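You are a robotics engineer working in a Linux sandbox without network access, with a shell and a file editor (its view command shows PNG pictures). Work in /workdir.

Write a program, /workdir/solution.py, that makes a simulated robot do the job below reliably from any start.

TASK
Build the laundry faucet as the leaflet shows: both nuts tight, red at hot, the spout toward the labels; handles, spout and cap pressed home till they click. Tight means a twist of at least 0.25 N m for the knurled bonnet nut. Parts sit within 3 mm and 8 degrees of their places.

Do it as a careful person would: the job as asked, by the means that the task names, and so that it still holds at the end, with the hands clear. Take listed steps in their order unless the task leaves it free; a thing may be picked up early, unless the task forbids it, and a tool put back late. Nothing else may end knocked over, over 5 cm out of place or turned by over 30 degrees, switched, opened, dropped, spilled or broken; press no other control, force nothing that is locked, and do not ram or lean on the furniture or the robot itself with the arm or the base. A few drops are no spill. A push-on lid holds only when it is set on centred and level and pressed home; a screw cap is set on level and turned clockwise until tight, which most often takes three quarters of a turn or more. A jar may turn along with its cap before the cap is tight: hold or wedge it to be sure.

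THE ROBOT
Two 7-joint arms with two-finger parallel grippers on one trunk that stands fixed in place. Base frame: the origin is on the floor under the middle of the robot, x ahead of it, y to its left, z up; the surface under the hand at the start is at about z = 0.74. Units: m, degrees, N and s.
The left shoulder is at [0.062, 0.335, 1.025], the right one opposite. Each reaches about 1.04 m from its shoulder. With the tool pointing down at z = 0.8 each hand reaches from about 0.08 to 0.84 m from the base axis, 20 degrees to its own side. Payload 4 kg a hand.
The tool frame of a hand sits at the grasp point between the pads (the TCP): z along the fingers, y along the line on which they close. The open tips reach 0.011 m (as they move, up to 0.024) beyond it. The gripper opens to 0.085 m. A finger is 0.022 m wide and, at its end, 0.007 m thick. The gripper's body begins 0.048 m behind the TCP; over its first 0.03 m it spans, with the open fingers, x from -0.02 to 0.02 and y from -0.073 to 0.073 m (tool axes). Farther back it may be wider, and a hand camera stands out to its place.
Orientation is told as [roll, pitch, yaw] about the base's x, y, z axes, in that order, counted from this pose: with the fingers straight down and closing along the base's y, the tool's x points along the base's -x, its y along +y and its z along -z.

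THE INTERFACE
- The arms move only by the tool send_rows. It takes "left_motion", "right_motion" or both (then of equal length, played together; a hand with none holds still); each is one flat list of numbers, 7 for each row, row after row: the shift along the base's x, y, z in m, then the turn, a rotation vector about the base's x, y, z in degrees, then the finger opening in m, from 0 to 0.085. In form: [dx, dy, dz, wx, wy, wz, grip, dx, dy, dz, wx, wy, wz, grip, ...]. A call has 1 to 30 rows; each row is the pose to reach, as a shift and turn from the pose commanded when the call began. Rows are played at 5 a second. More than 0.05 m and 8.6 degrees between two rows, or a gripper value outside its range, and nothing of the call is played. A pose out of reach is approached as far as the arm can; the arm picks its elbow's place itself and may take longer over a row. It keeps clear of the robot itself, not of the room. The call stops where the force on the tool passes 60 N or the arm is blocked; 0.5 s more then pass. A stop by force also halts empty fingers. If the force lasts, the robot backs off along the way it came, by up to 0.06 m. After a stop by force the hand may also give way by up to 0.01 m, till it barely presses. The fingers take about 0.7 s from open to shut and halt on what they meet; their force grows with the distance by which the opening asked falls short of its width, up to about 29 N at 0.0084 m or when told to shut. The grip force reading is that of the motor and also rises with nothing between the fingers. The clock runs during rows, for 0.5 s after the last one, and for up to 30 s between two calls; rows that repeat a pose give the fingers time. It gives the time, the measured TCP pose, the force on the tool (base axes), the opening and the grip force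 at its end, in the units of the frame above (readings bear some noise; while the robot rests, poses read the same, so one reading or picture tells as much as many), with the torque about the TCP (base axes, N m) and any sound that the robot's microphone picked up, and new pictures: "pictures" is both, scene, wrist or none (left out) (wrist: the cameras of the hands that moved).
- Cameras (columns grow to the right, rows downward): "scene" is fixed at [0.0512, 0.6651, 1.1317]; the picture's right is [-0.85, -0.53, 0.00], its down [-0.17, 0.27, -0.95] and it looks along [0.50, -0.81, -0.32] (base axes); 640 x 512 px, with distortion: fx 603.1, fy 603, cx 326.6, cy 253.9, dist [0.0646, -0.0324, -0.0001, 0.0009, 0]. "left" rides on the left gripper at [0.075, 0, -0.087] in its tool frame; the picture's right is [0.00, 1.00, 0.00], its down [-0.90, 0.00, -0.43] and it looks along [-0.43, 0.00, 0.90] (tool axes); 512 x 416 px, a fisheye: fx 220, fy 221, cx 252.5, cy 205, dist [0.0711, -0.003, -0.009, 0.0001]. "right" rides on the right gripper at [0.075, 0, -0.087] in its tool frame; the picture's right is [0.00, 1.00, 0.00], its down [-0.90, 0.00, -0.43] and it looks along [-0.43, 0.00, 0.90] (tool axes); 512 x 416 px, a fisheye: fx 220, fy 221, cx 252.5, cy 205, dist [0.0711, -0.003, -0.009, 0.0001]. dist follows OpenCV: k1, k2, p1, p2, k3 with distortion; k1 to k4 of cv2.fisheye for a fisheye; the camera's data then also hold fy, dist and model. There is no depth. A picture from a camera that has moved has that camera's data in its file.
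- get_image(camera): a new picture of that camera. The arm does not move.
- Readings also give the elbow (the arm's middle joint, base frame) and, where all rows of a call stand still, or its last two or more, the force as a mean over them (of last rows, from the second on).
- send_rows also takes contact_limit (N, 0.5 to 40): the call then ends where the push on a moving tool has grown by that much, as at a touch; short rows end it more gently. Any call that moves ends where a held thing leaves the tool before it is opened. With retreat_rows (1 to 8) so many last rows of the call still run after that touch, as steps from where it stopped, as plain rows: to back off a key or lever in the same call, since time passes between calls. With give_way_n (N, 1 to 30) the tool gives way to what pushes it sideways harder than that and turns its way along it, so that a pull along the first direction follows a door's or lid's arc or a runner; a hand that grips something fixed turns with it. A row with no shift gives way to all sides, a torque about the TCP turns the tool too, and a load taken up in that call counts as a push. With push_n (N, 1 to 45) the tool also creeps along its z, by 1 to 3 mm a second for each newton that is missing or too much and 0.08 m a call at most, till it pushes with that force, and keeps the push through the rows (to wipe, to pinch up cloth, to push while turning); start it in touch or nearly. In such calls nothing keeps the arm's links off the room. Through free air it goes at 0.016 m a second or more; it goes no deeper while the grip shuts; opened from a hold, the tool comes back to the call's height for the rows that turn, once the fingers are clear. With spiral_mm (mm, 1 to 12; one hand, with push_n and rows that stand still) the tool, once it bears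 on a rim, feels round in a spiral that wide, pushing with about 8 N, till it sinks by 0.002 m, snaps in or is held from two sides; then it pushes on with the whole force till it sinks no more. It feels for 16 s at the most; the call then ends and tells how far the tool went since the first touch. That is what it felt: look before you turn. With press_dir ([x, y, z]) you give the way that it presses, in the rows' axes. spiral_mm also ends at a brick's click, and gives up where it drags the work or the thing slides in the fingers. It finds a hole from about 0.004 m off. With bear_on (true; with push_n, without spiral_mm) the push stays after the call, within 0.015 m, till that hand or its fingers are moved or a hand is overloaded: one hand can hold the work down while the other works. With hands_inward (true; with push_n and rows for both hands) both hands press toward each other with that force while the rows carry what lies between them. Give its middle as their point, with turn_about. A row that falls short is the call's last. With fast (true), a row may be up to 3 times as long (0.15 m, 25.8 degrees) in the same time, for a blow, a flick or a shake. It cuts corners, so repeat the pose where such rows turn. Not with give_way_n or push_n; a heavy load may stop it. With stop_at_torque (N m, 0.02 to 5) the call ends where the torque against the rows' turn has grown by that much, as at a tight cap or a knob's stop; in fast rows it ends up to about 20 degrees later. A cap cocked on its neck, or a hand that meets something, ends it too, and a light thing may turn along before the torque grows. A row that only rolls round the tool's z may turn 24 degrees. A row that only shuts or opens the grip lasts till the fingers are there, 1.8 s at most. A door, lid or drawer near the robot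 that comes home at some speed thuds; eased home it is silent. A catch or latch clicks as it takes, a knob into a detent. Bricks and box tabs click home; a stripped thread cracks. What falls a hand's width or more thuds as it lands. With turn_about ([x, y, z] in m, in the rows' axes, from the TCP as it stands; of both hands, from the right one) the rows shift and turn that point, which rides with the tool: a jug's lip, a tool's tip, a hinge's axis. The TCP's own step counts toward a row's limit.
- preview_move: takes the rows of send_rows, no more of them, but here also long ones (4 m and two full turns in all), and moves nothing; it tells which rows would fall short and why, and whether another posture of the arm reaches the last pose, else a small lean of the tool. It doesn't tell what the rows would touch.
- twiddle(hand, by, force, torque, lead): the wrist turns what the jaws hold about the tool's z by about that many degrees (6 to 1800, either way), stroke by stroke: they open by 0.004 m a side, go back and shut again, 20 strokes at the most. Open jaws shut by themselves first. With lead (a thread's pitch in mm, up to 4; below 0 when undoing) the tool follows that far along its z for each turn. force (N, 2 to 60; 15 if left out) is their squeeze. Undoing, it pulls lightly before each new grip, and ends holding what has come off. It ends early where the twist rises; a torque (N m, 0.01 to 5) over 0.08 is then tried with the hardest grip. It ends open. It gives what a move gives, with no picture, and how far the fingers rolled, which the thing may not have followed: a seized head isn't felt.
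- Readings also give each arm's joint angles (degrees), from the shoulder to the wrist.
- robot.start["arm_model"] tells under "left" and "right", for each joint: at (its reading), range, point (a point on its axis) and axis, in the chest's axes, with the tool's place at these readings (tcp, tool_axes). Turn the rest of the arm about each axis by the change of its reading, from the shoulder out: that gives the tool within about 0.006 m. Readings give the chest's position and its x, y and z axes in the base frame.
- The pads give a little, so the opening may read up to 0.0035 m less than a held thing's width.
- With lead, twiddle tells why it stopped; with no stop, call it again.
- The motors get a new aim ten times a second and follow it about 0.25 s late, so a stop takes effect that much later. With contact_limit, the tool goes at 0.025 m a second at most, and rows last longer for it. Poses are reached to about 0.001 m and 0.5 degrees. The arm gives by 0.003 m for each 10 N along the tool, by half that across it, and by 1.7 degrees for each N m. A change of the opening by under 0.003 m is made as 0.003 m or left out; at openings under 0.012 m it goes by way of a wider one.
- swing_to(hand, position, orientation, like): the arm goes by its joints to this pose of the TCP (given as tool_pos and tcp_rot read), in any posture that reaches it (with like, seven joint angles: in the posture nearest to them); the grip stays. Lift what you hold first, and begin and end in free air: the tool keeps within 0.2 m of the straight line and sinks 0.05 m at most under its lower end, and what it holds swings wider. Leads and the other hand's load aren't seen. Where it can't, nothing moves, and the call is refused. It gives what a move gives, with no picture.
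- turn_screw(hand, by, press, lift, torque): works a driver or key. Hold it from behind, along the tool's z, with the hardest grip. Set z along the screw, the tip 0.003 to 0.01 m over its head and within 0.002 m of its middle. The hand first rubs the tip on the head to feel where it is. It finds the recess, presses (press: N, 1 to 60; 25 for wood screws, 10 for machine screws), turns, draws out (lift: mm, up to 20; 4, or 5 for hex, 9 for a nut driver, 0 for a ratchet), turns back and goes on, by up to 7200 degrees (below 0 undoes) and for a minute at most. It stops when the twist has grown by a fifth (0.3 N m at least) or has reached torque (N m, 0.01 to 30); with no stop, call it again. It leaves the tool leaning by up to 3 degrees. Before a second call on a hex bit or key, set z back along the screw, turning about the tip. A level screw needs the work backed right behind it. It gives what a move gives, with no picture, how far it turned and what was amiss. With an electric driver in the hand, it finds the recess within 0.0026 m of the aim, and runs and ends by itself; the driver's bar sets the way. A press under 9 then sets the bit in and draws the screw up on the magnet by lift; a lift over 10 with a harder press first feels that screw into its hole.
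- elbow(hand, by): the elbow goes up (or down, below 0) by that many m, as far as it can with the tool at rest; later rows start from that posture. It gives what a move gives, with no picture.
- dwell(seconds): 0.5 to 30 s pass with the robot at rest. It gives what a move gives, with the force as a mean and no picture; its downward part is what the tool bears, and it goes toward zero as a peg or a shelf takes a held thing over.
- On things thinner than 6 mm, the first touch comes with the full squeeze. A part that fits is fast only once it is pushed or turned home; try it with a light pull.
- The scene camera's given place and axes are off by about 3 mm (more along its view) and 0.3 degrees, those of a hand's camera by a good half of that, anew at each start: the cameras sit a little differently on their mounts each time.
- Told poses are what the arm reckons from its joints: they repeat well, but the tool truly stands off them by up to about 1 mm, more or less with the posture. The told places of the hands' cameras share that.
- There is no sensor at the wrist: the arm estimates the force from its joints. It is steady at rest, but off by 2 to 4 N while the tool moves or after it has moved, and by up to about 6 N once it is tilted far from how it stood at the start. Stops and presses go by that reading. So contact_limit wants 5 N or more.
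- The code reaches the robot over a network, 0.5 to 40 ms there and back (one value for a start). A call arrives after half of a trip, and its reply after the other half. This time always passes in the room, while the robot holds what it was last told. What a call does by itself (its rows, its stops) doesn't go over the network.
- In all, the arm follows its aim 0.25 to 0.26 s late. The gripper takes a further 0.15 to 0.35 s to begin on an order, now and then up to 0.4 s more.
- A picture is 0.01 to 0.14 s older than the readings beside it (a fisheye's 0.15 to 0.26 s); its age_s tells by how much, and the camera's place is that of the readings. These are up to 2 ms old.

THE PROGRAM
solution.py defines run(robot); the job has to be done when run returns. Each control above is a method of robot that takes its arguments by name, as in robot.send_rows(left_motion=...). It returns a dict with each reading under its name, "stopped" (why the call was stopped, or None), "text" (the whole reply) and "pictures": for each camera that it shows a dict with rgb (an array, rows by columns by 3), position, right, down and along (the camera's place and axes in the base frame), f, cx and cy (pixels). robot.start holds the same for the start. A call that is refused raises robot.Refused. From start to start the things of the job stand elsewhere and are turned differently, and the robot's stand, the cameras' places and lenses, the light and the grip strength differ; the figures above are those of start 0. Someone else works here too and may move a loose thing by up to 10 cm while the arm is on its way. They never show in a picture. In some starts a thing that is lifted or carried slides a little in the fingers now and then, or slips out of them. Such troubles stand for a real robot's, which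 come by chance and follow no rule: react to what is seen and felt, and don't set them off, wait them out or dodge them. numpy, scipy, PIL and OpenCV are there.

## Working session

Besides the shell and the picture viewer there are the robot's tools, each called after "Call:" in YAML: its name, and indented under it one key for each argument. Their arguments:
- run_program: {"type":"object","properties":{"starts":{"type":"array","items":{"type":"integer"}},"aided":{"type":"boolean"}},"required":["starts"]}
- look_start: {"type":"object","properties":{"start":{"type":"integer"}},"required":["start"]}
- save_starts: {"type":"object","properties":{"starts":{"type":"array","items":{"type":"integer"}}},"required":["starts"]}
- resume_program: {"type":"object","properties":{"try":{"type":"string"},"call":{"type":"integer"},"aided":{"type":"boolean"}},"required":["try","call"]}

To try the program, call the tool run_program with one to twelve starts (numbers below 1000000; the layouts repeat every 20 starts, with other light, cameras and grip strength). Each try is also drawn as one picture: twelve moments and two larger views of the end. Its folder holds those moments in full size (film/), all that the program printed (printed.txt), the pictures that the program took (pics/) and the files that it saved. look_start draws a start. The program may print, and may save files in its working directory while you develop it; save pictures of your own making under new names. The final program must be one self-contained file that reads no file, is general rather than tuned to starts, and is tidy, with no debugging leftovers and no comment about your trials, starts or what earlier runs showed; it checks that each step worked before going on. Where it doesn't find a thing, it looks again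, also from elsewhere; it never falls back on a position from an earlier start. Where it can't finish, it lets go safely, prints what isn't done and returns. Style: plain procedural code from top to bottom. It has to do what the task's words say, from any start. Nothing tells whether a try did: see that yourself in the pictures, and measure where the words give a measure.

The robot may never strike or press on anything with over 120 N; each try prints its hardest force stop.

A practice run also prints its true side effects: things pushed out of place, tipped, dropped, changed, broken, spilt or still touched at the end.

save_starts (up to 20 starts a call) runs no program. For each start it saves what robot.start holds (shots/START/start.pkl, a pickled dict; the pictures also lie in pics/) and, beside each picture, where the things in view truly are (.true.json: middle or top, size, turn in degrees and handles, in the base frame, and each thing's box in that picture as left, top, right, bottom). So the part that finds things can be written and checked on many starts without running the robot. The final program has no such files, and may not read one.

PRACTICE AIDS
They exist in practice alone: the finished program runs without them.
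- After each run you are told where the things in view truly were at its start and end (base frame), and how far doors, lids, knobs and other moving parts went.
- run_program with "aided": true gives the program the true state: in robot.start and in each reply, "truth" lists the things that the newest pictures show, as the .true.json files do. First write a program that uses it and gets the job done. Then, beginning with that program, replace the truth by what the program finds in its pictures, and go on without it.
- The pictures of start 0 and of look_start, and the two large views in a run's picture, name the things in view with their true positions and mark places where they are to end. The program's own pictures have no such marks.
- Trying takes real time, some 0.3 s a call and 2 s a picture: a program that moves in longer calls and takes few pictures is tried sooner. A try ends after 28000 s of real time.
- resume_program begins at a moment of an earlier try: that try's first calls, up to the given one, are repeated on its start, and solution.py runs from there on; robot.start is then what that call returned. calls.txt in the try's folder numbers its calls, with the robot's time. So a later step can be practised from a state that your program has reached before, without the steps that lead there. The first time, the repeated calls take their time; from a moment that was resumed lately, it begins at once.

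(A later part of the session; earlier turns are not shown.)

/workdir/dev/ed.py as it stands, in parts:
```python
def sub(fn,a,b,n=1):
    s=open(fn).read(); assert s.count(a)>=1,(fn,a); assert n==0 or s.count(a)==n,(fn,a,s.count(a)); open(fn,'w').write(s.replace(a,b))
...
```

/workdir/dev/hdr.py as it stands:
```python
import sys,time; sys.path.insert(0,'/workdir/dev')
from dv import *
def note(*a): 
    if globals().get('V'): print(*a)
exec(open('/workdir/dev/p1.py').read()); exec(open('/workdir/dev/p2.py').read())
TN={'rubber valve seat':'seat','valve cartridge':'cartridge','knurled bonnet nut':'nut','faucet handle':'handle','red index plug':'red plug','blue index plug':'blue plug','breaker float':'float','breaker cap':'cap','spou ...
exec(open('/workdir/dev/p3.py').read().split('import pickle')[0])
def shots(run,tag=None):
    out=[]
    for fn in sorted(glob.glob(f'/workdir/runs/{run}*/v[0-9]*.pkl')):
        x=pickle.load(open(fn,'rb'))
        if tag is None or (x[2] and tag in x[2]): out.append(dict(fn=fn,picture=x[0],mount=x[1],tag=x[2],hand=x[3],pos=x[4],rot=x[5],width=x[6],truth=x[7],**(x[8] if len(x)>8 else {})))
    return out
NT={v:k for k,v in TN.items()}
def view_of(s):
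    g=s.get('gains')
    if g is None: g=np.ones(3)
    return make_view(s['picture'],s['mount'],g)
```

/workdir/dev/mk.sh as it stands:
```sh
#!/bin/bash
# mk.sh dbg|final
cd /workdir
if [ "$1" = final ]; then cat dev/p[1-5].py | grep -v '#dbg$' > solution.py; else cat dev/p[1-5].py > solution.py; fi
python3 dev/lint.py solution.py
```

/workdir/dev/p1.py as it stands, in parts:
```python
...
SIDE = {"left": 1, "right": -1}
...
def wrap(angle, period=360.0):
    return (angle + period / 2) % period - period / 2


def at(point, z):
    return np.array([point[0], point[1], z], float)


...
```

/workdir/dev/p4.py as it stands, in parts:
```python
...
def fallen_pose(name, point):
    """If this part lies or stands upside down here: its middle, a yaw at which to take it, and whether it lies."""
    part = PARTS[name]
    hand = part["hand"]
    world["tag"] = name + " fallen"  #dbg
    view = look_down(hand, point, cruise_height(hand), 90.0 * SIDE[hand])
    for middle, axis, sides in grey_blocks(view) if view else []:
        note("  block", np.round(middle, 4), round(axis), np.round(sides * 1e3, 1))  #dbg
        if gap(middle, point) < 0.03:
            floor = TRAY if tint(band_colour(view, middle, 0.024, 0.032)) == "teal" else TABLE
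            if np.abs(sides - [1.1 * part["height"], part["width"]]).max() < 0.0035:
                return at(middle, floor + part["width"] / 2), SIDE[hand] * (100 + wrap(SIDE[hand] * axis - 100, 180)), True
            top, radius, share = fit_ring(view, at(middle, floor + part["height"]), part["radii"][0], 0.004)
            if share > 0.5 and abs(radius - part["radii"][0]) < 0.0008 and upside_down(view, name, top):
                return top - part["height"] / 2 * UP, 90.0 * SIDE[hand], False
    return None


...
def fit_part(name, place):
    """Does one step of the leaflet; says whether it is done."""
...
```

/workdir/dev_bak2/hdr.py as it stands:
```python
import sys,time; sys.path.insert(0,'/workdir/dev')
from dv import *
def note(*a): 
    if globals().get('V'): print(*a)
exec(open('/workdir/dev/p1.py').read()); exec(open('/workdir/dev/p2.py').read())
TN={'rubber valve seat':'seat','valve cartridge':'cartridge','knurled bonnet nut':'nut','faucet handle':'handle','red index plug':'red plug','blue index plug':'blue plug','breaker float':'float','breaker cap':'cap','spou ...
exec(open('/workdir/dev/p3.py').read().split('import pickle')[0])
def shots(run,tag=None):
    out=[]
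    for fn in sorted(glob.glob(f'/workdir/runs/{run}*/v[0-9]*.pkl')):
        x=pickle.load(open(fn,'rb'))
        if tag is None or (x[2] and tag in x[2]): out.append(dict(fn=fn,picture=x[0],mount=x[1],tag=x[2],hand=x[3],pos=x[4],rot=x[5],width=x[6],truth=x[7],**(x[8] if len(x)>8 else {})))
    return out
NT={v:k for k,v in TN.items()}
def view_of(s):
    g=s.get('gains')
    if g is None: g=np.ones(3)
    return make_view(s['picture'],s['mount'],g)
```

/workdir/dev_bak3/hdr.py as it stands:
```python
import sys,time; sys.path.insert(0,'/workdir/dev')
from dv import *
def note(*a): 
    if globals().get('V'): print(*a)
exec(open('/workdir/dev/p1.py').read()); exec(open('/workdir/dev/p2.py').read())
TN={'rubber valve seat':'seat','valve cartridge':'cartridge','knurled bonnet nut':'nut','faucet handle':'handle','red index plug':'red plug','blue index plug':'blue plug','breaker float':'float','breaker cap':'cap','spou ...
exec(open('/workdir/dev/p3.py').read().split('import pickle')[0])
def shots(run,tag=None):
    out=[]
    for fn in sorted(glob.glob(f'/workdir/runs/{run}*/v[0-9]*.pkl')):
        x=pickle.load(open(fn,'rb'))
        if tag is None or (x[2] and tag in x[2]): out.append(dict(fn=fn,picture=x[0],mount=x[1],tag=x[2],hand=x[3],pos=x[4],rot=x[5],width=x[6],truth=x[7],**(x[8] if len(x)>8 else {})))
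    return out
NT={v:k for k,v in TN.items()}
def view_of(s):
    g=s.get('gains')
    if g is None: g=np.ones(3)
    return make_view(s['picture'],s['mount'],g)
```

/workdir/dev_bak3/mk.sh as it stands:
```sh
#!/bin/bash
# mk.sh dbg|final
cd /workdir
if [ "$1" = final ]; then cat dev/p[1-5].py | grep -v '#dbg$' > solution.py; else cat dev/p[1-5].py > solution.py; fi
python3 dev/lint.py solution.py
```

```bash
cd /workdir && sed -n 330,620p dev/p4.py; cat dev/mkres.py; cat dev/h1.py; echo ----; cat dev/h2.py; cat dev/ed.py
```

```text
    part = PARTS[name]
    return grip_at(part["hand"], place, part["rest"] + part["tips"], part["width"])


def draw_body_near(hand):
    """Slides the body a little, by its middle boss, toward an arm that would have to stretch for a valve."""
    way = max((SHOULDER * [1, side] - body_point(world["body"], along, 0, 0)[:2]
               for side in SIDE.values() for along in PLACES.values()), key=np.linalg.norm)
    goal = world["body"][:2] + way / np.linalg.norm(way) * np.clip(np.linalg.norm(way) - EASY_REACH, 0, 0.046)
    for _ in range(2):
        if gap(world["body"], goal) < 0.006:
            return
        if grip_at(hand, "middle", PLATE + 0.004, BOSS_WIDTH):
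            for _ in range(2):
                short = at(goal - reading(hand, "tool_pos")[:2], 0)
                move(hand, world[hand]["position"] + short, step=0.004, rest=2, free=False)
            move(hand, reading(hand, "tool_pos"), rest=2, free=False)
        let_go(hand, BOSS_WIDTH + 0.02)
        locate_body(hand)


def spout_error(view, foot):
    """By how many degrees the spout, with its foot here, points past the labels."""
    wanted = world["body"][2] - 90
    return tube_direction(view, foot + PARTS["spout"]["level"] * UP, wanted + np.arange(-18, 18.1, 0.5))[0] - wanted


def follow_slide(hand, view):
    """Notes where the spout's foot has gone if its top rim shows that it has slid, and so tipped, in the fingers."""
    held, axes = world[hand]["held"], world[hand]["axes"]
    foot, forward = reading(hand, "tool_pos") + axes @ held["gripped"], axes[:, 0]
    top = foot + PARTS["spout"]["level"] * UP
    centre, _, share = fit_ring(view, top + 0.003 * forward, 0.0113, 0.0035, (0.007,))
    slide = 1.35 * ((centre - top) @ forward - 0.001)
    note("  slide", round(slide * 1e3, 1), round(share, 2))  #dbg
    if share > 0.45 and slide > 0.0025:
        normals = np.array([turn(UP * angle) @ forward for angle in range(-16, 17, 4)])
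        riser_end = foot + (RISER_END - slide) * UP + RISER_RADIUS * normals
        shifts, strength = find_edges(view, riser_end, normals, 0.007,
                                      lambda rgb: np.minimum(rgb[..., 2] - rgb[..., :2].min(axis=2), 0))
        tipped = 1.3 * np.median(shifts) if np.median(strength) > 0.35 else 0.0
        sagged = 0.35 * slide * heading(world[hand]["yaw"] + held["tube"])
        held["offset"] = held["gripped"] + [tipped, 0, slide] - axes.T @ sagged
        note("  slid", np.round((held["offset"] - held["gripped"]) * 1e3, 1), np.round(np.median(strength), 1))  #dbg


def hover_over(name, place):
    """Brings the held part just over its place; says whether it got there."""
    hand, (radius, z), before = PARTS[name]["hand"], PARTS[name]["mark"], None
    for _ in range(4):
        world["tag"] = name + " aim"  #dbg
        view = look_at_place(hand, place, 0.015 if name == "spout" else 0.0)
        if view is None or not still_held(hand):
            return False
        if name == "spout":
            follow_slide(hand, view)
        target = body_point(world["body"], PLACES[place], 0, z)
        centre, found, share = fit_ring(view, target, radius, 0.002)
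        note("  mark", np.round((centre - target)[:2] * 1e3, 2), round((found - radius) * 1e3, 2), round(share, 2))  #dbg
        if share > 0.6 and abs(found - radius) < 0.0006 and gap(centre, target) < 0.002:
            target = centre
        yaw = working_yaw(hand)
        hover = at(target, world["tops"][place] + 0.02) - tool_axes(yaw) @ world[hand]["held"]["offset"]
        if not travel(hand, hover, yaw, rest=1):
            return False
        world["tag"] = name + " above"  #dbg
        view = look(hand)
        share = fit_body(view, world["body"], (0.0015,))[1]
        askew = spout_error(view, held_foot(hand)) if name == "spout" else 0.0
        note("  above", round(share, 2), np.round(target, 4), "askew %s" % askew if name == "spout" else "")  #dbg
        if abs(askew) > 2:
            world[hand]["held"]["tube"] += askew
        elif share > 0.12 or before is not None and gap(before, target) < 0.002:
            settle(hand, hover)
            return still_held(hand) and gap(reading(hand, "tool_pos"), hover) < 0.002
        before = target
    return False


def insert(name):
    """Lowers the held part into its place, feeling for the hole if it stops early; says whether it is in."""
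    part = PARTS[name]
    hand = part["hand"]
    lower(hand, part["rest"] - 0.007 + world[hand]["drop"], step=0.0025)
    unload(hand)
    note("  FOOT", name, round(held_foot(hand)[2], 4), True)  #dbg
    if held_foot(hand)[2] > part["entered"] and still_held(hand) and not world["clicked"]:
        if name == "spout":
            dab_for_hole(hand, part["entered"])
        else:
            move(hand, world[hand]["position"], rest=3, free=False, push_n=8, spiral_mm=3)
        note("  FOOT after spiral", name, round(held_foot(hand)[2], 4))  #dbg
    down = part["rest"] - 0.005 < held_foot(hand)[2] < part["entered"]
    return still_held(hand) and (down or world["clicked"] and name in CLICKING)


def twirl(hand, way):
    """Turns the nut for a few strokes, down (1) or up (-1); gives how far, and whether it took the torque."""
    reply = world["robot"].twiddle(hand=hand, by=1080 * way, force=15, torque=0.4 if way > 0 else 1.0, lead=1.5 * way)
    world[hand].update(yaw=SIDE[hand] * (165.0 - reply[hand + "_joint angles"][6]), grip=reply[hand + "_width"])
    take_reply(hand, reply, False)
    log(hand, world[hand]["position"], "twiddle")  #dbg
    note("  rolled", repr(reply.get("fingers rolled")))  #dbg
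    return float(reply.get("fingers rolled", 0.0)), "rose to the torque" in reply["text"]


def tighten(place):
    """Screws the nut down till it is tight; one that jams in its first turns is undone and started afresh."""
    hand, turned = PARTS["nut"]["hand"], 0.0
    for _ in range(3):
        world["tag"] = "nut tighten"  #dbg
        tight = False
        if grip_in_place("nut", place):
            for _ in range(3):
                rolled, tight = twirl(hand, 1)
                turned += rolled
                if tight:
                    break
        if tight and turned < 700:
            tight, turned = False, max(0.0, turned + twirl(hand, -1)[0])
        let_go(hand, open_width("nut"))
        if tight:
            return True
    return False


def press_from_above(name, place):
    """Presses a part home with the shut finger tips, till it clicks or is felt to be down."""
    hand, top = PARTS[name]["hand"], world["tops"][place] + tip_length(0)
    for force in (30, 38, 40) if name in CLICKING else (12, 20, 30):
        world["tag"] = name + " press"  #dbg
        if look_at_place(hand, place) is None:
            continue
        travel(hand, body_point(world["body"], PLACES[place], 0, top + 0.012), working_yaw(hand), 0.0)
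        if lower(hand, top - 0.012):
            note("  TOP", name, round((reading(hand, "tool_pos")[2] - top) * 1e3, 1))  #dbg
            press(hand, force)
            note("  TOP", name, round((reading(hand, "tool_pos")[2] - top) * 1e3, 1))  #dbg
            down = -0.006 < reading(hand, "tool_pos")[2] - top < 0.0015
            if world["clicked"] or down and (name in PUSH_FITS or force == 40):
                return True
    return False


def points_at_labels(hand):
    """Whether the fitted spout is seen to point toward the labels."""
    for higher in (0.0, 0.03, 0.06):
        world["tag"] = "spout direction"  #dbg
        view = look_at_place(hand, "middle", higher)
        note("  direction", view and spout_error(view, at(world["body"], PARTS["spout"]["home"])))  #dbg
        if view is not None and abs(spout_error(view, at(world["body"], PARTS["spout"]["home"]))) < 8:
            return True
    return False


def seen_in_place(name, place):
    """Whether the part shows at its place from above; a seat darkens its bore."""
    part = PARTS[name]
    world["tag"] = name + " check"  #dbg
    for higher in (0.0, 0.03):
        view = look_at_place(part["hand"], place, higher)
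        if view is None:
            continue
        wanted = body_point(world["body"], PLACES[place], 0, part["home"] + part["level"])
        if name == "seat":
            brass = band_colour(view, at(wanted, VALVE_TOP), 0.0118, 0.0132)
            seen = band_colour(view, wanted, 0.001, 0.007).mean() < 0.37 * brass.mean()
            note("  seat dark", round(band_colour(view, wanted, 0.001, 0.007).mean() / brass.mean(), 2))  #dbg
        else:
            centre, radius, share = fit_ring(view, wanted, part["radii"][0], 0.002, part["radii"][1:])
            seen = (share > 0.45 and gap(centre, wanted) < 0.0025 and abs(radius - part["radii"][0]) < 0.002
                    and (name in ("nut", "collar", "handle") or colours_fit(view, name, centre)))
            note("  check", name, np.round((centre - wanted)[:2] * 1e3, 1), round((radius - part["radii"][0]) * 1e3, 2), round(share, 2), seen)  #dbg
        if seen:
            return True
    return False


def fasten(name, place):
    """Makes fast a part that sits at its place; says whether it is."""
    if name == "nut":
        return tighten(place)
    if (name in PUSH_FITS or name in CLICKING and not world["clicked"]) and not press_from_above(name, place):
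        return False
    return name != "spout" or points_at_labels(PARTS[name]["hand"])


def sits_in_place(name, place, inserted):
    """Whether the part is at its place: by sight if it was put there, else by its width between the fingers."""
    if name == "seat":
        return seen_in_place(name, place)
    if inserted and seen_in_place(name, place):
        return True
    felt = grip_in_place(name, place)
    let_go(PARTS[name]["hand"], open_width(name))
    return felt


def fit_part(name, place):
    """Does one step of the leaflet; says whether it is done."""
    part = PARTS[name]
    hand, last, world["near"] = part["hand"], None, None
    for attempt in range(7):
        note("STEP", name, place, attempt)  #dbg
        item = find_part(name, world["near"])
        if item is None:
            if name in UNDERSIDE_BORES and stand_up(name):
                continue
            return False
        sure = last is not None and gap(last, item["foot"]) < 0.003
        last = world["near"] = item["foot"]
        if not pick_up(item, attempt, sure):
            continue
        world["clicked"] = False
        inserted = hover_over(name, place) and insert(name)
        if inserted:
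            world["near"] = held_foot(hand)
            if part["force"] and not (name in CLICKING and world["clicked"]):
                press(hand, part["force"])
            if name == "spout" and not world["clicked"]:
                press(hand, 38)
            let_go(hand, open_width(name))
        elif put_back(hand) or gap(world["near"], body_point(world["body"], PLACES[place], 0, 0)) > 0.03:
            continue
        below, world["tops"][place] = world["tops"][place], max(world["tops"][place], part["home"] + part["height"])
        if sits_in_place(name, place, inserted):
            return fasten(name, place)
        world["tops"][place] = below
    return False


def build():
    """Works through the leaflet, one hand at a time, and stops at a step that can't be done."""
    for hand in SIDE:
        go_home(hand)
    if not calibrate("right"):
        return
    go_home("right")
    if not calibrate("left"):
        return
    draw_body_near("left")
    busy = "left"
    for name, place in STEPS:
        if PARTS[name]["hand"] != busy:
            go_home(busy)
            busy = PARTS[name]["hand"]
        if not fit_part(name, place):
            return
        world["done"].append((name, place))


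def withdraw():
    """Sets down what is still held and takes both hands clear."""
    for hand in SIDE:
        if world[hand]["held"]:
            put_back(hand)
        if reading(hand, "tool_pos")[2] < 1.02:
            go_home(hand)


def run(robot):
    world.update(robot=robot, reply=robot.start, body=None, loose=[], vacated=[], done=[], clicked=False, near=None,
                 tops={"hot": VALVE_TOP, "middle": CENTRE_TOP, "cold": VALVE_TOP})
    for hand in SIDE:
        axes = measured_axes(hand)
        world[hand] = {"position": reading(hand, "tool_pos"), "axes": axes, "yaw": bearing(axes[:, 1]) - 90,
                       "lean": 0.0, "grip": 0.085, "samples": 0, "free": True, "mount": np.zeros(6), "gains": None,
                       "drop": tip_length(0), "held": None}
    if robot.start["clock"] > 5: globals()["build"] = resumed  #dbg
    for stage in (build, withdraw):
        try:
            stage()
        except robot.Refused as refusal:
            print("The robot refused a move:", refusal)
    missing = [f"{name} ({place})" for name, place in STEPS if (name, place) not in world["done"]]
    print("Not done: " + ", ".join(missing) if missing else "The faucet is built.")
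DEV = True  #dbg
# mkres.py RUN 'step name' place hookfile : embeds the program's state at that step of a logged run
import sys,glob,pickle,re,numpy as np
run,name,place,hook=sys.argv[1:5]
d=glob.glob('/workdir/runs/'+run+'*')[0]; L=open(d+'/log.txt').read()
i=L.index(f'STEP {name} {place} 0'); t=float(re.findall(r'^   t([\d.]+)',L[:i],re.M)[-1]); n=int(re.search(r'shot (\d+)',L[i:]).group(1))
st={}
for k in range(1,n+1):
    x=pickle.load(open(d+'/v%03d.pkl'%k,'rb')); st[x[3]]=(x[1].tolist(),np.array(x[8]['gains']).tolist())
vac=[]
for k in range(1,n):
    y=pickle.load(open(d+'/v%03d.pkl'%k,'rb'))
    if y[2] and 'lifted' in y[2]: vac.append(y[8]['held']['item']['foot'].tolist())
calls=[l.split() for l in open(d+'/calls.txt') if l[0].isdigit()]
call=max(int(c[0]) for c in calls if float(c[1])<=t+0.11)
src=f'''def resumed():
    for hand,(m,g) in {st!r}.items():
        world[hand].update(mount=np.array(m), gains=np.array(g), yaw=SIDE[hand]*(165.0-world["reply"][hand+"_joint angles"][6]), grip=float(reading(hand,"width")))
        take_reply(hand, dict(world["reply"], text=""), False)
    world.update(vacated=[np.array(v) for v in {vac!r}], body=np.array({x[8]['body'].tolist()!r}), tops={x[8]['tops']!r}, done={x[8]['done']!r})
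'''+''.join('    '+l for l in open(hook))
open('/workdir/dev/p5.py','w').write(''.join(l+'  #dbg\n' for l in src.split('\n') if l.strip()))
print(d.split('/')[-1],'call',call,'t',t)
hand="right"
rng=np.random.default_rng(1)
for k,(size,where) in enumerate(((0.003,"body"),(0.005,"body"),(0.004,"stand"),(0.004,"body"),(0.006,"stand"))):
    item=find_part("spout",world["near"]); world["near"]=None if item is None else item["foot"]
    if item is None: print("no spout"); return
    print(k,"picked",pick_up(item,0,False)); err=size*heading(rng.uniform(0,360))
    if where=="stand":
        world[hand]["held"]["item"]["foot"]=item["foot"]+err; note("HOOK stand",err)
    else:
        print(" hover",hover_over("spout","middle")); move(hand,world[hand]["position"]+err); note("HOOK body",err)
        print(" inserted",err,insert("spout"),held_foot(hand),world["clicked"])
    put_back(hand); look(hand)
    print(" ",[(t["centre"],t["yaw"],t["tilt"]) for t in world["robot"].get_image(camera=hand)["truth"] if t["name"] in ("swing spout","faucet body")])
print(fit_part("spout","middle"))
----
hand="left"
def tr(n): return [t for t in world["robot"].get_image(camera=hand)["truth"] if t["name"]==n]
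def views(tag,p):
    for z,d,y in ((0.99,(0.05,0.04,0),90),(0.86,(0,0,0),90),(0.86,(0,0,0),150)):
        world["tag"]=tag; look_down(hand,p+d,z,y,0.058)
def show(tn): print("  ",[(t["centre"],t["tilt"]) for t in tr(tn)])
name,tn="handle","faucet handle"; h=0.029; R=0.019; spot=at((0.499,0.261),TRAY); far=at((0.745,0.30),TABLE)
print(regrasp(name,at((0.647,0.336),TRAY+h/2),90,False,spot,False)); show(tn)
print(regrasp(name,spot+h/2*UP,90,False,spot,True)); views("handle lying",spot); show(tn)
print(regrasp(name,spot+R*UP,90,True,far,False)); views("handle lying",far); show(tn)
print(regrasp(name,far+R*UP,90,True,spot,False)); show(tn)
print(regrasp(name,spot+R*UP,90,True,spot,True)); views("handle upside",spot); show(tn)
print(regrasp(name,spot+h/2*UP,90,False,far,False)); views("handle upside",far); show(tn)
name,tn="nut","knurled bonnet nut"; h=0.017; spot=at((0.434,0.265),TRAY)
print(regrasp(name,at((0.572,0.341),TRAY+h/2),90,False,spot,False)); show(tn)
for k in range(4):
    print(regrasp(name,spot+(R if k%2 else h/2)*UP,90,bool(k%2),spot,True)); show(tn)
    if k%2: views("nut upside" if k==1 else "nut upright",spot)
def sub(fn,a,b,n=1):
    s=open(fn).read(); assert s.count(a)>=1,(fn,a); assert n==0 or s.count(a)==n,(fn,a,s.count(a)); open(fn,'w').write(s.replace(a,b))
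def subdef(fn,name,new):
    s=open(fn).read(); i=s.index('\ndef '+name+'(')+1; j=s.find('\n\n\n',i)
    open(fn,'w').write(s[:i]+new.strip('\n')+(s[j:] if j>0 else '\n'))
```

```bash
cd /workdir && ls runs | tail -40; cat dev/summ.sh; cat dev/lg.sh; ls runs/017_start174 | head -20; grep -n "STEP" runs/017_start174/log.txt; cat runs/017_start174/printed.txt | tail
```

```text
016_start146
016_start147
016_start148
016_start149
016_start150
016_start156
016_start158
016_start159
017_start109
017_start128
017_start136
017_start147
017_start150
017_start158
017_start161
017_start162
017_start171
017_start172
017_start174
017_start177
018_start200
018_start221
018_start242
018_start263
018_start284
018_start305
018_start326
018_start347
018_start368
018_start389
018_start410
018_start431
019_start242
020_start242
021_start242
022_start242
023_start242
024_start242
025_start242
026_start242
#!/bin/bash
# unusual events of a batch
for d in /workdir/runs/$1*; do echo "== $(basename $d) $(tail -1 $d/printed.txt | cut -c1-200)"; grep -E "^STEP.* [1-9]$|spiral [a-z]|TOP|heard: [^s]|left the tool|direction|blocked|fell short|falls short|survey|locate" $d/log.txt | sed -E 's/^   t([0-9.]+) .*(heard: [a-z]+).*/  t\1 \2/; s/^   t([0-9.]+) . (\[[^]]*\]).*left the tool.*/  t\1 \2 LEFT/; s/shot [0-9]+ //' | grep -v "spout direction" | cut -c1-120 | uniq -c | sed 's/^ *1 //' | tr '\n' '|' | sed 's/  */ /g'; echo; done
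#!/bin/bash
awk -v a="$2" -v b="$3" '/^   t[0-9]/{t=substr($1,2)+0} t>=a&&t<=b' /workdir/runs/$1/log.txt | grep -v -E "^  parts" | sed -E "s/stopped in row/S/; s/; the commanded pose.*//; s/the force on the tool changed by as much as was asked/TOUCH/; s/\([a-z]+ hand\): //; s/'contact_limit'/CL/; s/  +/ /g" | cut -c1-230
calls.txt
film
film.png
log.txt
pics
printed.txt
solution.py
v001.pkl
v002.pkl
v003.pkl
v004.pkl
v005.pkl
v006.pkl
v007.pkl
v008.pkl
v009.pkl
v010.pkl
v011.pkl
v012.pkl
v013.pkl
27:STEP seat hot 0
72:STEP seat cold 0
114:STEP cartridge hot 0
158:STEP cartridge cold 0
199:STEP nut hot 0
217:STEP nut hot 1
265:STEP nut cold 0
312:STEP collar middle 0
349:STEP handle hot 0
368:STEP handle hot 1
404:STEP handle cold 0
Not done: handle (cold), red plug (hot), blue plug (cold), spout (middle), float (middle), cap (middle)
```

```bash
cd /workdir && cat dev/t_y5.py; cat dev/t_x5.py; ls runs/026* | head -60
```

```text
exec(open('/workdir/dev/hdr.py').read())
from multiprocessing import Pool
world.update(body=np.array([0.593,0.004,88.]),tops={},done=[])
for s in shots('025')+shots('026'):
    if s['tag'] and s['tag'].split()[1] in('upside','upright','lying'):
        v=view_of(s); print(s['fn'][14:17],s['fn'][-7:-4],s['tag'],[(np.round(m[:2],3).tolist(),round(a),np.round(sd*1e3,1).tolist()) for m,a,sd in grey_blocks(v) if gap(m,v['origin'])<(0.03 if s['pos'][2]<0.9 else 0.08)])
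def f(s):
    v=view_of(s); name=s['tag'].split()[0]; part=PARTS[name]
    c,r,sh=fit_ring(v,at(v['origin'],TRAY+part['level']),part['radii'][0],0.009,part['radii'][1:])
    if sh<0.5 or abs(r-part['radii'][0])>0.0006: return None
    return name,round(float(ring_scores(colours(v,plane_grid(c,0.02,0.0004)),0.0004,(UNDERSIDE_BORES[name],))[48:53,48:53].max()),2)
def g(s):
    world.update(body=s['body'],tops=s['tops'],done=s['done']); v=view_of(s)
    T=[t for t in s['truth'] or [] if t['name'] in('faucet handle','knurled bonnet nut')]
    return [(s['fn'][14:],np.round(m[:2],3).tolist(),np.round(sd*1e3).tolist()) for m,a,sd in grey_blocks(v) if all(gap(m,t['centre'])>0.02 for t in T)]
if __name__=='__main__':
    B=[s for r in ('008','010','012','013','014','015','016','017') for s in shots(r,'close') if s['tag'].split()[0] in('nut','handle')]
    with Pool(8) as p:
        R=[x for x in p.map(f,B) if x]
        for n in('nut','handle'): X=sorted(x[1] for x in R if x[0]==n); print(n,len(X),X[-6:])
        C=[s for r in ('014','015','016','017') for s in shots(r,'survey') if s['hand']=='left' and 'body' in s and s['tag'].split()[0] in('nut','handle')]
        R=p.map(g,C); print(len(C),sum(R,[]))
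exec(open('/workdir/dev/hdr.py').read())
from PIL import Image
run=sys.argv[1]; nums=[int(a) for a in sys.argv[2:]]
S={int(s['fn'][-7:-4]):s for s in shots(run)}
ims=[]
for n in nums:
    s=S[n]; im=np.asarray(s['picture']['rgb']).copy(); cv2.putText(im,f"{n} {s['tag']}",(5,15),0,.5,(255,255,0),1); ims.append(im)
    print(n,s['tag'],np.round(s['pos'],3),[(t['name'][-8:],t['centre'],t['tilt']) for t in s['truth'] or [] if t['tilt']>3 or 'handle' in t['name']])
while len(ims)%3: ims.append(ims[0]*0)
Image.fromarray(np.vstack([np.hstack(ims[i:i+3]) for i in range(0,len(ims),3)])).save('/workdir/dev/o.png')
calls.txt
film
film.png
log.txt
pics
printed.txt
solution.py
v001.pkl
v002.pkl
v003.pkl
v004.pkl
v005.pkl
v006.pkl
v007.pkl
v008.pkl
v009.pkl
v010.pkl
v011.pkl
v012.pkl
v013.pkl
v014.pkl
v015.pkl
v016.pkl
v017.pkl
v018.pkl
v019.pkl
v020.pkl
v021.pkl
v022.pkl
v023.pkl
v024.pkl
v025.pkl
v026.pkl
v027.pkl
v028.pkl
v029.pkl
```

```bash
cd /workdir && python3 - <<'E'
exec(open('dev/ed.py').read())
sub('dev/p4.py','''            if np.abs(sides - [1.1 * part["height"], part["width"]]).max() < 0.0035:
                return at(middle, floor + part["width"] / 2), SIDE[hand] * (100 + wrap(SIDE[hand] * axis - 100, 180)), True
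''','''            if abs(sides[0] - 1.12 * part["height"]) < 0.003 and -0.007 < sides[1] - part["width"] < 0.004:
                yaw = SIDE[hand] * (100 + wrap(SIDE[hand] * axis - 100, 180))
                return at(middle, floor + part["width"] / 2), yaw, True
''')
E
cat > dev/h3.py <<'E'
print(fit_part("handle","cold"))
E
dev/lg.sh 017_start174 490 570 | head -90; cat dev/hdr.py
```

```text
 t506.9 l [509.6 33.9 833.3] e [0. 0. 0.] [-0.7, 0.2, 142.1] F [-0.4, 1.9, 1.3] w 0.056 0.0 twiddle fingers rolled: 585.0 strokes: 6 stopped: the twist at the wrist rose to the torque asked for
 rolled 585.0
 t507.6 l [509.9 33.9 833.4] e [0.3 0. 0.1] [-0.2, -0.1, 142.1] F [-0.9, 3.7, -0.3] w 0.056 0.1 
 t508.5 l [509.7 33.5 887.3] e [ 0.1 -0.4 0.3] [-0.2, 0.0, 142.1] F [0.6, 4.8, 3.7] w 0.056 0.1 
 t509.5 l [509.5 33.8 947.2] e [-0.2 0.3 0.2] [0.1, 0.2, 142.1] F [-0.6, 1.9, 1.4] w 0.056 0.0 
 t514.7 l [ 400. 339.9 1030.1] e [0. 0. 0.] [0.0, 0.2, 90.2] F [0.1, 0.2, 1.4] w 0.056 0.0 home 
STEP collar middle 0
 t516.5 r [ 522.7 -390.9 991. ] e [-0. 0.1 1. ] [0.1, 0.2, -90.2] F [-0.2, -1.2, -0.3] w 0.0853 0.1 
 shot 57 collar survey
 t519.5 r [ 642.4 -310.7 887.9] e [ 0.5 -0.8 0.9] [-0.2, -0.3, -89.8] F [-0.3, -0.2, 0.8] w 0.0552 0.1 
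 t521.6 r [ 642.4 -309.5 859.1] e [ 0.5 0.4 -0.9] [-0.2, -0.3, -89.8] F [0.0, -1.1, 0.4] w 0.0552 0.1 
 shot 58 collar close
 measure collar [ 0.6429 -0.2347 0.761 ] d [1. 0.2] dr -0.18 share 0.81 True
 t522.8 r [ 641.8 -309.7 886.8] e [-0.3 0.1 -0.2] [0.2, -0.2, -89.8] F [0.0, -1.2, -1.8] w 0.0552 0.0 
 t523.8 r [ 643.2 -234.2 886.6] e [ 0.3 0.5 -0.4] [0.2, -0.1, -90.3] F [0.6, -1.9, -0.6] w 0.0552 0.0 
 t525.3 r [ 643. -234.6 789.4] e [ 0.1 0.1 -0.1] [0.2, 0.0, -90.2] F [0.6, -2.1, -0.8] w 0.0552 0.1 
 shot 59 collar hover
 hover collar [-0.9 -0. ] 17.43 0.87
 t526.6 r [ 642.5 -234.6 773.5] e [-0.4 0.1 -0.5] [0.2, 0.0, -90.2] F [-0.6, -2.0, -0.6] w 0.0552 0.0 {CL: 8} 
 t527.9 r [ 642.5 -234.7 773.8] e [-0.4 0. -0.2] [0.2, 0.0, -90.2] F [-0.8, -1.9, -0.5] w 0.0344 40.0 
 shot 60 collar lifted
 t529.2 r [ 643. -234.3 892.8] e [ 0.1 0.4 -0.2] [0.1, 0.1, -90.2] F [-0.4, -1.0, -0.8] w 0.0344 40.5 
 t530.9 r [540.8 -88.1 893. ] e [0. 0.7 0. ] [-0.2, 0.0, -76.0] F [-0.1, -0.3, -1.4] w 0.0344 39.9 
 shot 61 collar aim
 body [ 0.5216 -0.0174 103.6229] True 0.93
 mark [0.26 0.14] -0.07 0.98
 t532.0 r [521.8 -17.1 892.2] e [-0.1 0.1 -0.8] [-0.2, -0.2, -76.1] F [-0.1, -1.9, -0.1] w 0.0344 40.1 
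 t533.1 r [522.2 -16.7 858.2] e [0.3 0.5 0.4] [-0.1, 0.0, -76.6] F [-0.8, -1.4, 0.3] w 0.0344 39.7 
 shot 62 collar above
 above 0.61 [ 0.5219 -0.0173 0.808 ] 
 t533.8 r [522. -17.6 857.9] e [0.4 0.1 0. ] [-0.1, 0.0, -76.6] F [-0.7, -1.3, 0.3] w 0.0344 40.3 
 t537.9 r [521.6 -16.6 821.9] e [-0. 1.1 6.9] [0.0, 0.1, -76.6] F [-0.4, 1.3, 0.9] w 0.0344 40.5 {CL: 6.0} S 18 TOUCH
 FOOT collar 0.7921 True
 t539.0 r [522.1 -17.7 821.8] e [ 0.5 -0. -0.1] [0.0, 0.1, -76.6] F [0.0, 0.4, 0.6] w 0.0555 0.1 
 t540.1 r [522.1 -17.7 886.9] e [ 0.5 -0. -0.1] [0.0, 0.1, -76.6] F [-1.0, -0.9, 2.1] w 0.0555 0.1 
 t541.4 r [538.9 -90.2 887. ] e [-0.4 0.1 -0. ] [0.0, 0.1, -76.6] F [0.1, -2.3, -0.1] w 0.0555 0.1 
 shot 63 collar check
 body [ 0.5215 -0.0165 103.7197] True 0.95
 check collar [ 0.6 -0.5] -0.21 0.8 True
 t542.4 r [539.1 -90.6 947. ] e [-0.2 -0.3 -0. ] [0.0, 0.1, -76.6] F [-1.1, -1.7, 1.0] w 0.0552 0.1 
 t544.4 r [ 399.4 -340.5 1030.8] e [0. 0. 0.] [0.0, -0.1, -90.0] F [-0.4, -1.1, 0.6] w 0.0555 0.0 home 
STEP handle hot 0
 t545.9 l [521.4 358.9 990.1] e [-0.1 0.4 0.1] [0.1, 0.2, 90.2] F [-0.5, 1.7, 2.5] w 0.056 0.0 
 shot 64 handle survey
 t547.4 l [640.1 358.2 887.1] e [ 0.8 -0.4 0.1] [0.2, -0.3, 89.7] F [0.9, 1.3, 3.2] w 0.0564 0.1 
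 t548.7 l [639.3 358.2 859.8] e [ 0. -0.4 -0.2] [0.0, -0.3, 89.7] F [1.3, 3.1, 1.3] w 0.056 0.1 
 shot 65 handle close
 measure handle [0.6414 0.2844 0.773 ] d [2.2 0.8] dr 0.37 share 0.72 True
 t549.5 l [639.2 358.7 887.2] e [-0.1 0.2 0.2] [-0.2, 0.2, 90.2] F [-0.7, 2.9, 2.6] w 0.056 0.0 
 t550.5 l [641. 284.9 887.1] e [-0.4 0.5 0.1] [-0.1, 0.0, 90.2] F [-0.7, 3.8, 2.3] w 0.056 0.0 
 t552.0 l [641.7 284.2 800. ] e [ 0.3 -0.2 -0.5] [0.0, 0.1, 90.1] F [1.3, 3.7, 3.2] w 0.056 0.0 
 shot 66 handle hover
 hover handle [-0.2 -0.5] 18.62 0.81
 t553.7 l [641.2 283.9 777. ] e [-0.3 -0.5 0.3] [-0.1, 0.1, 90.1] F [-0.4, 2.7, 0.7] w 0.056 0.1 {CL: 8} 
 t555.5 l [641.2 283.9 777. ] e [-0.3 -0.5 0.3] [0.0, 0.1, 90.1] F [-0.2, 3.0, 0.5] w 0.038 39.5 
 shot 67 handle lifted
 t557.1 l [641.5 283.9 896.7] e [ 0. -0.5 1. ] [-0.1, 0.1, 90.1] F [-0.6, 1.6, 1.5] w 0.0 27.5 heard: thud S 4 the held thing left the tool
 t558.3 l [641.5 283.9 896.6] e [ 0. 0. -0.1] [-0.1, 0.1, 90.1] F [-0.7, 1.6, 1.5] w 0.058 0.0 
STEP handle hot 1
 t559.8 l [641. 359.3 989.8] e [-0.5 0.4 -0.2] [-0.1, 0.1, 90.1] F [0.0, 2.3, 2.8] w 0.058 0.1 
 shot 68 handle survey
 t561.2 l [634.6 273.6 887.1] e [ 0. -1. 0.1] [0.0, 0.0, 90.1] F [0.1, 2.1, 1.6] w 0.058 0.1 
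 t562.5 l [635. 274.9 859.5] e [ 0.4 0.3 -0.5] [0.0, 0.1, 90.1] F [1.5, 0.7, 1.9] w 0.058 0.1 
 shot 69 handle close
 measure handle [0.6351 0.1996 0.773 ] d [0.6 0. ] dr 0.3 share 0.8 True
 t563.6 l [634. 274.6 886.3] e [-0.7 -0.1 -0.7] [0.1, -0.1, 89.7] F [0.4, 1.5, 2.6] w 0.058 0.1 
 t564.5 l [636. 199.9 887.5] e [0.9 0.3 0.5] [0.0, -0.3, 89.8] F [2.0, 3.3, 0.6] w 0.058 0.0 
 t566.1 l [635.5 199.9 800.7] e [0.4 0.3 0.2] [0.1, -0.1, 89.8] F [2.0, 3.3, 2.8] w 0.058 0.0 
 shot 70 handle hover
 hover handle [-0. -0.8] 18.8 0.73
 t567.8 l [635.2 199.5 776.8] e [ 0. -0.2 0.1] [0.1, -0.1, 89.8] F [-0.5, 1.3, -0.1] w 0.058 0.2 {CL: 8} 
 t569.6 l [635.4 199.5 777.2] e [ 0.2 -0.2 0.5] [0.1, -0.1, 89.8] F [-1.0, 0.8, -0.1] w 0.038 39.2 
 shot 71 handle lifted
import sys,time; sys.path.insert(0,'/workdir/dev')
from dv import *
def note(*a): 
    if globals().get('V'): print(*a)
exec(open('/workdir/dev/p1.py').read()); exec(open('/workdir/dev/p2.py').read())
TN={'rubber valve seat':'seat','valve cartridge':'cartridge','knurled bonnet nut':'nut','faucet handle':'handle','red index plug':'red plug','blue index plug':'blue plug','breaker float':'float','breaker cap':'cap','spout collar':'collar','swing spout':'spout'}
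exec(open('/workdir/dev/p3.py').read().split('import pickle')[0])
def shots(run,tag=None):
    out=[]
    for fn in sorted(glob.glob(f'/workdir/runs/{run}*/v[0-9]*.pkl')):
        x=pickle.load(open(fn,'rb'))
        if tag is None or (x[2] and tag in x[2]): out.append(dict(fn=fn,picture=x[0],mount=x[1],tag=x[2],hand=x[3],pos=x[4],rot=x[5],width=x[6],truth=x[7],**(x[8] if len(x)>8 else {})))
    return out
NT={v:k for k,v in TN.items()}
def view_of(s):
    g=s.get('gains')
    if g is None: g=np.ones(3)
    return make_view(s['picture'],s['mount'],g)
```

```bash
cd /workdir && python3 dev/mkres.py 017_start174 handle cold dev/h3.py && cat dev/p5.py | cut -c1-300 && dev/mk.sh dbg
```

```text
017_start174 call 288 t 586.5
def resumed():  #dbg
    for hand,(m,g) in {'right': ([-0.0014156102760573383, -0.0010419260943242276, 0.0027577724478865698, -0.17279439413219555, 0.12435134413919946, 0.05158472671350815], [0.9814340330623009, 1.0, 1.0680747873686491]), 'left': ([-0.001661733611383916, -0.0006982546317412993, -0.00015266250338775362, 
        world[hand].update(mount=np.array(m), gains=np.array(g), yaw=SIDE[hand]*(165.0-world["reply"][hand+"_joint angles"][6]), grip=float(reading(hand,"width")))  #dbg
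        take_reply(hand, dict(world["reply"], text=""), False)  #dbg
    world.update(vacated=[np.array(v) for v in [[0.4275461508920776, 0.214645583338013, 0.744], [0.43378912968321237, 0.2993550805125304, 0.744], [0.49290865184108007, 0.20998228966169016, 0.744], [0.4986934642893901, 0.294462282775177, 0.744], [0.5667502077715635, 0.2898169300381822, 0.744], [0.576
    print(fit_part("handle","cold"))  #dbg
unused top: []
1232 lines; long: []
```

Call:
resume_program:
  try: "017_start174"
  call: 288
  aided: true

```text
start 174: the program ran to its end; ended at 753 s after 112 calls; force stops 0; side effects: none; picture: runs/027_start174/film.png
truly, at the start (base frame, m): faucet body middle [0.521, -0.016, 0.776], turned 104.0 degrees; rubber valve seat middle [0.433, 0.299, 0.748], turned -94.0 degrees; valve cartridge middle [0.498, 0.295, 0.764], turned -94.0 degrees; red index plug middle [0.438, -0.253, 0.752], turned -82.0 degrees; rubber valve seat middle [0.427, 0.215, 0.748], turned -94.0 degrees; valve cartridge middle [0.492, 0.21, 0.764], turned -94.0 degrees; blue index plug middle [0.446, -0.312, 0.752], turned -82.0 degrees; spout collar middle [0.643, -0.234, 0.753], turned -82.0 degrees; breaker float middle [0.573, -0.244, 0.755], turned -82.0 degrees; knurled bonnet nut middle [0.566, 0.29, 0.752], turned -94.0 degrees; faucet handle middle [0.641, 0.285, 0.758], turned -94.0 degrees; knurled bonnet nut middle [0.56, 0.205, 0.752], turned -94.0 degrees; faucet handle middle [0.634, 0.2, 0.758], turned -94.0 degrees; swing spout middle [0.589, -0.373, 0.786], turned -82.0 degrees; breaker cap middle [0.506, -0.268, 0.76], turned -82.0 degrees; teal valve tray middle [0.535, 0.257, 0.746], turned -94.0 degrees
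truly, at the end (base frame, m): faucet body middle [0.522, -0.016, 0.776], turned 104.0 degrees; red index plug middle [0.438, -0.253, 0.752], turned -82.0 degrees; blue index plug middle [0.446, -0.312, 0.752], turned -82.0 degrees; spout collar middle [0.522, -0.016, 0.801], turned -68.0 degrees; breaker float middle [0.573, -0.244, 0.755], turned -82.0 degrees; knurled bonnet nut middle [0.534, -0.065, 0.812], turned -116.0 degrees; faucet handle middle [0.51, 0.034, 0.842], turned -115.0 degrees; knurled bonnet nut middle [0.51, 0.034, 0.812], turned -113.0 degrees; faucet handle middle [0.534, -0.065, 0.842], turned -80.0 degrees; swing spout middle [0.589, -0.373, 0.786], turned -82.0 degrees; breaker cap middle [0.506, -0.268, 0.76], turned -82.0 degrees; teal spout tray middle [0.552, -0.308, 0.757], turned -82.0 degrees; teal valve tray middle [0.535, 0.257, 0.746], turned -94.0 degrees; hand towel middle [0.127, -0.682, 0.996], its own corners [[0.308, -0.672, 0.824], [-0.042, -0.677, 0.824], [-0.05, -0.703, 0.852], [0.293, -0.696, 0.852]], 7% lying open
True
Not done: handle (cold), red plug (hot), blue plug (cold), spout (middle), float (middle), cap (middle)
```

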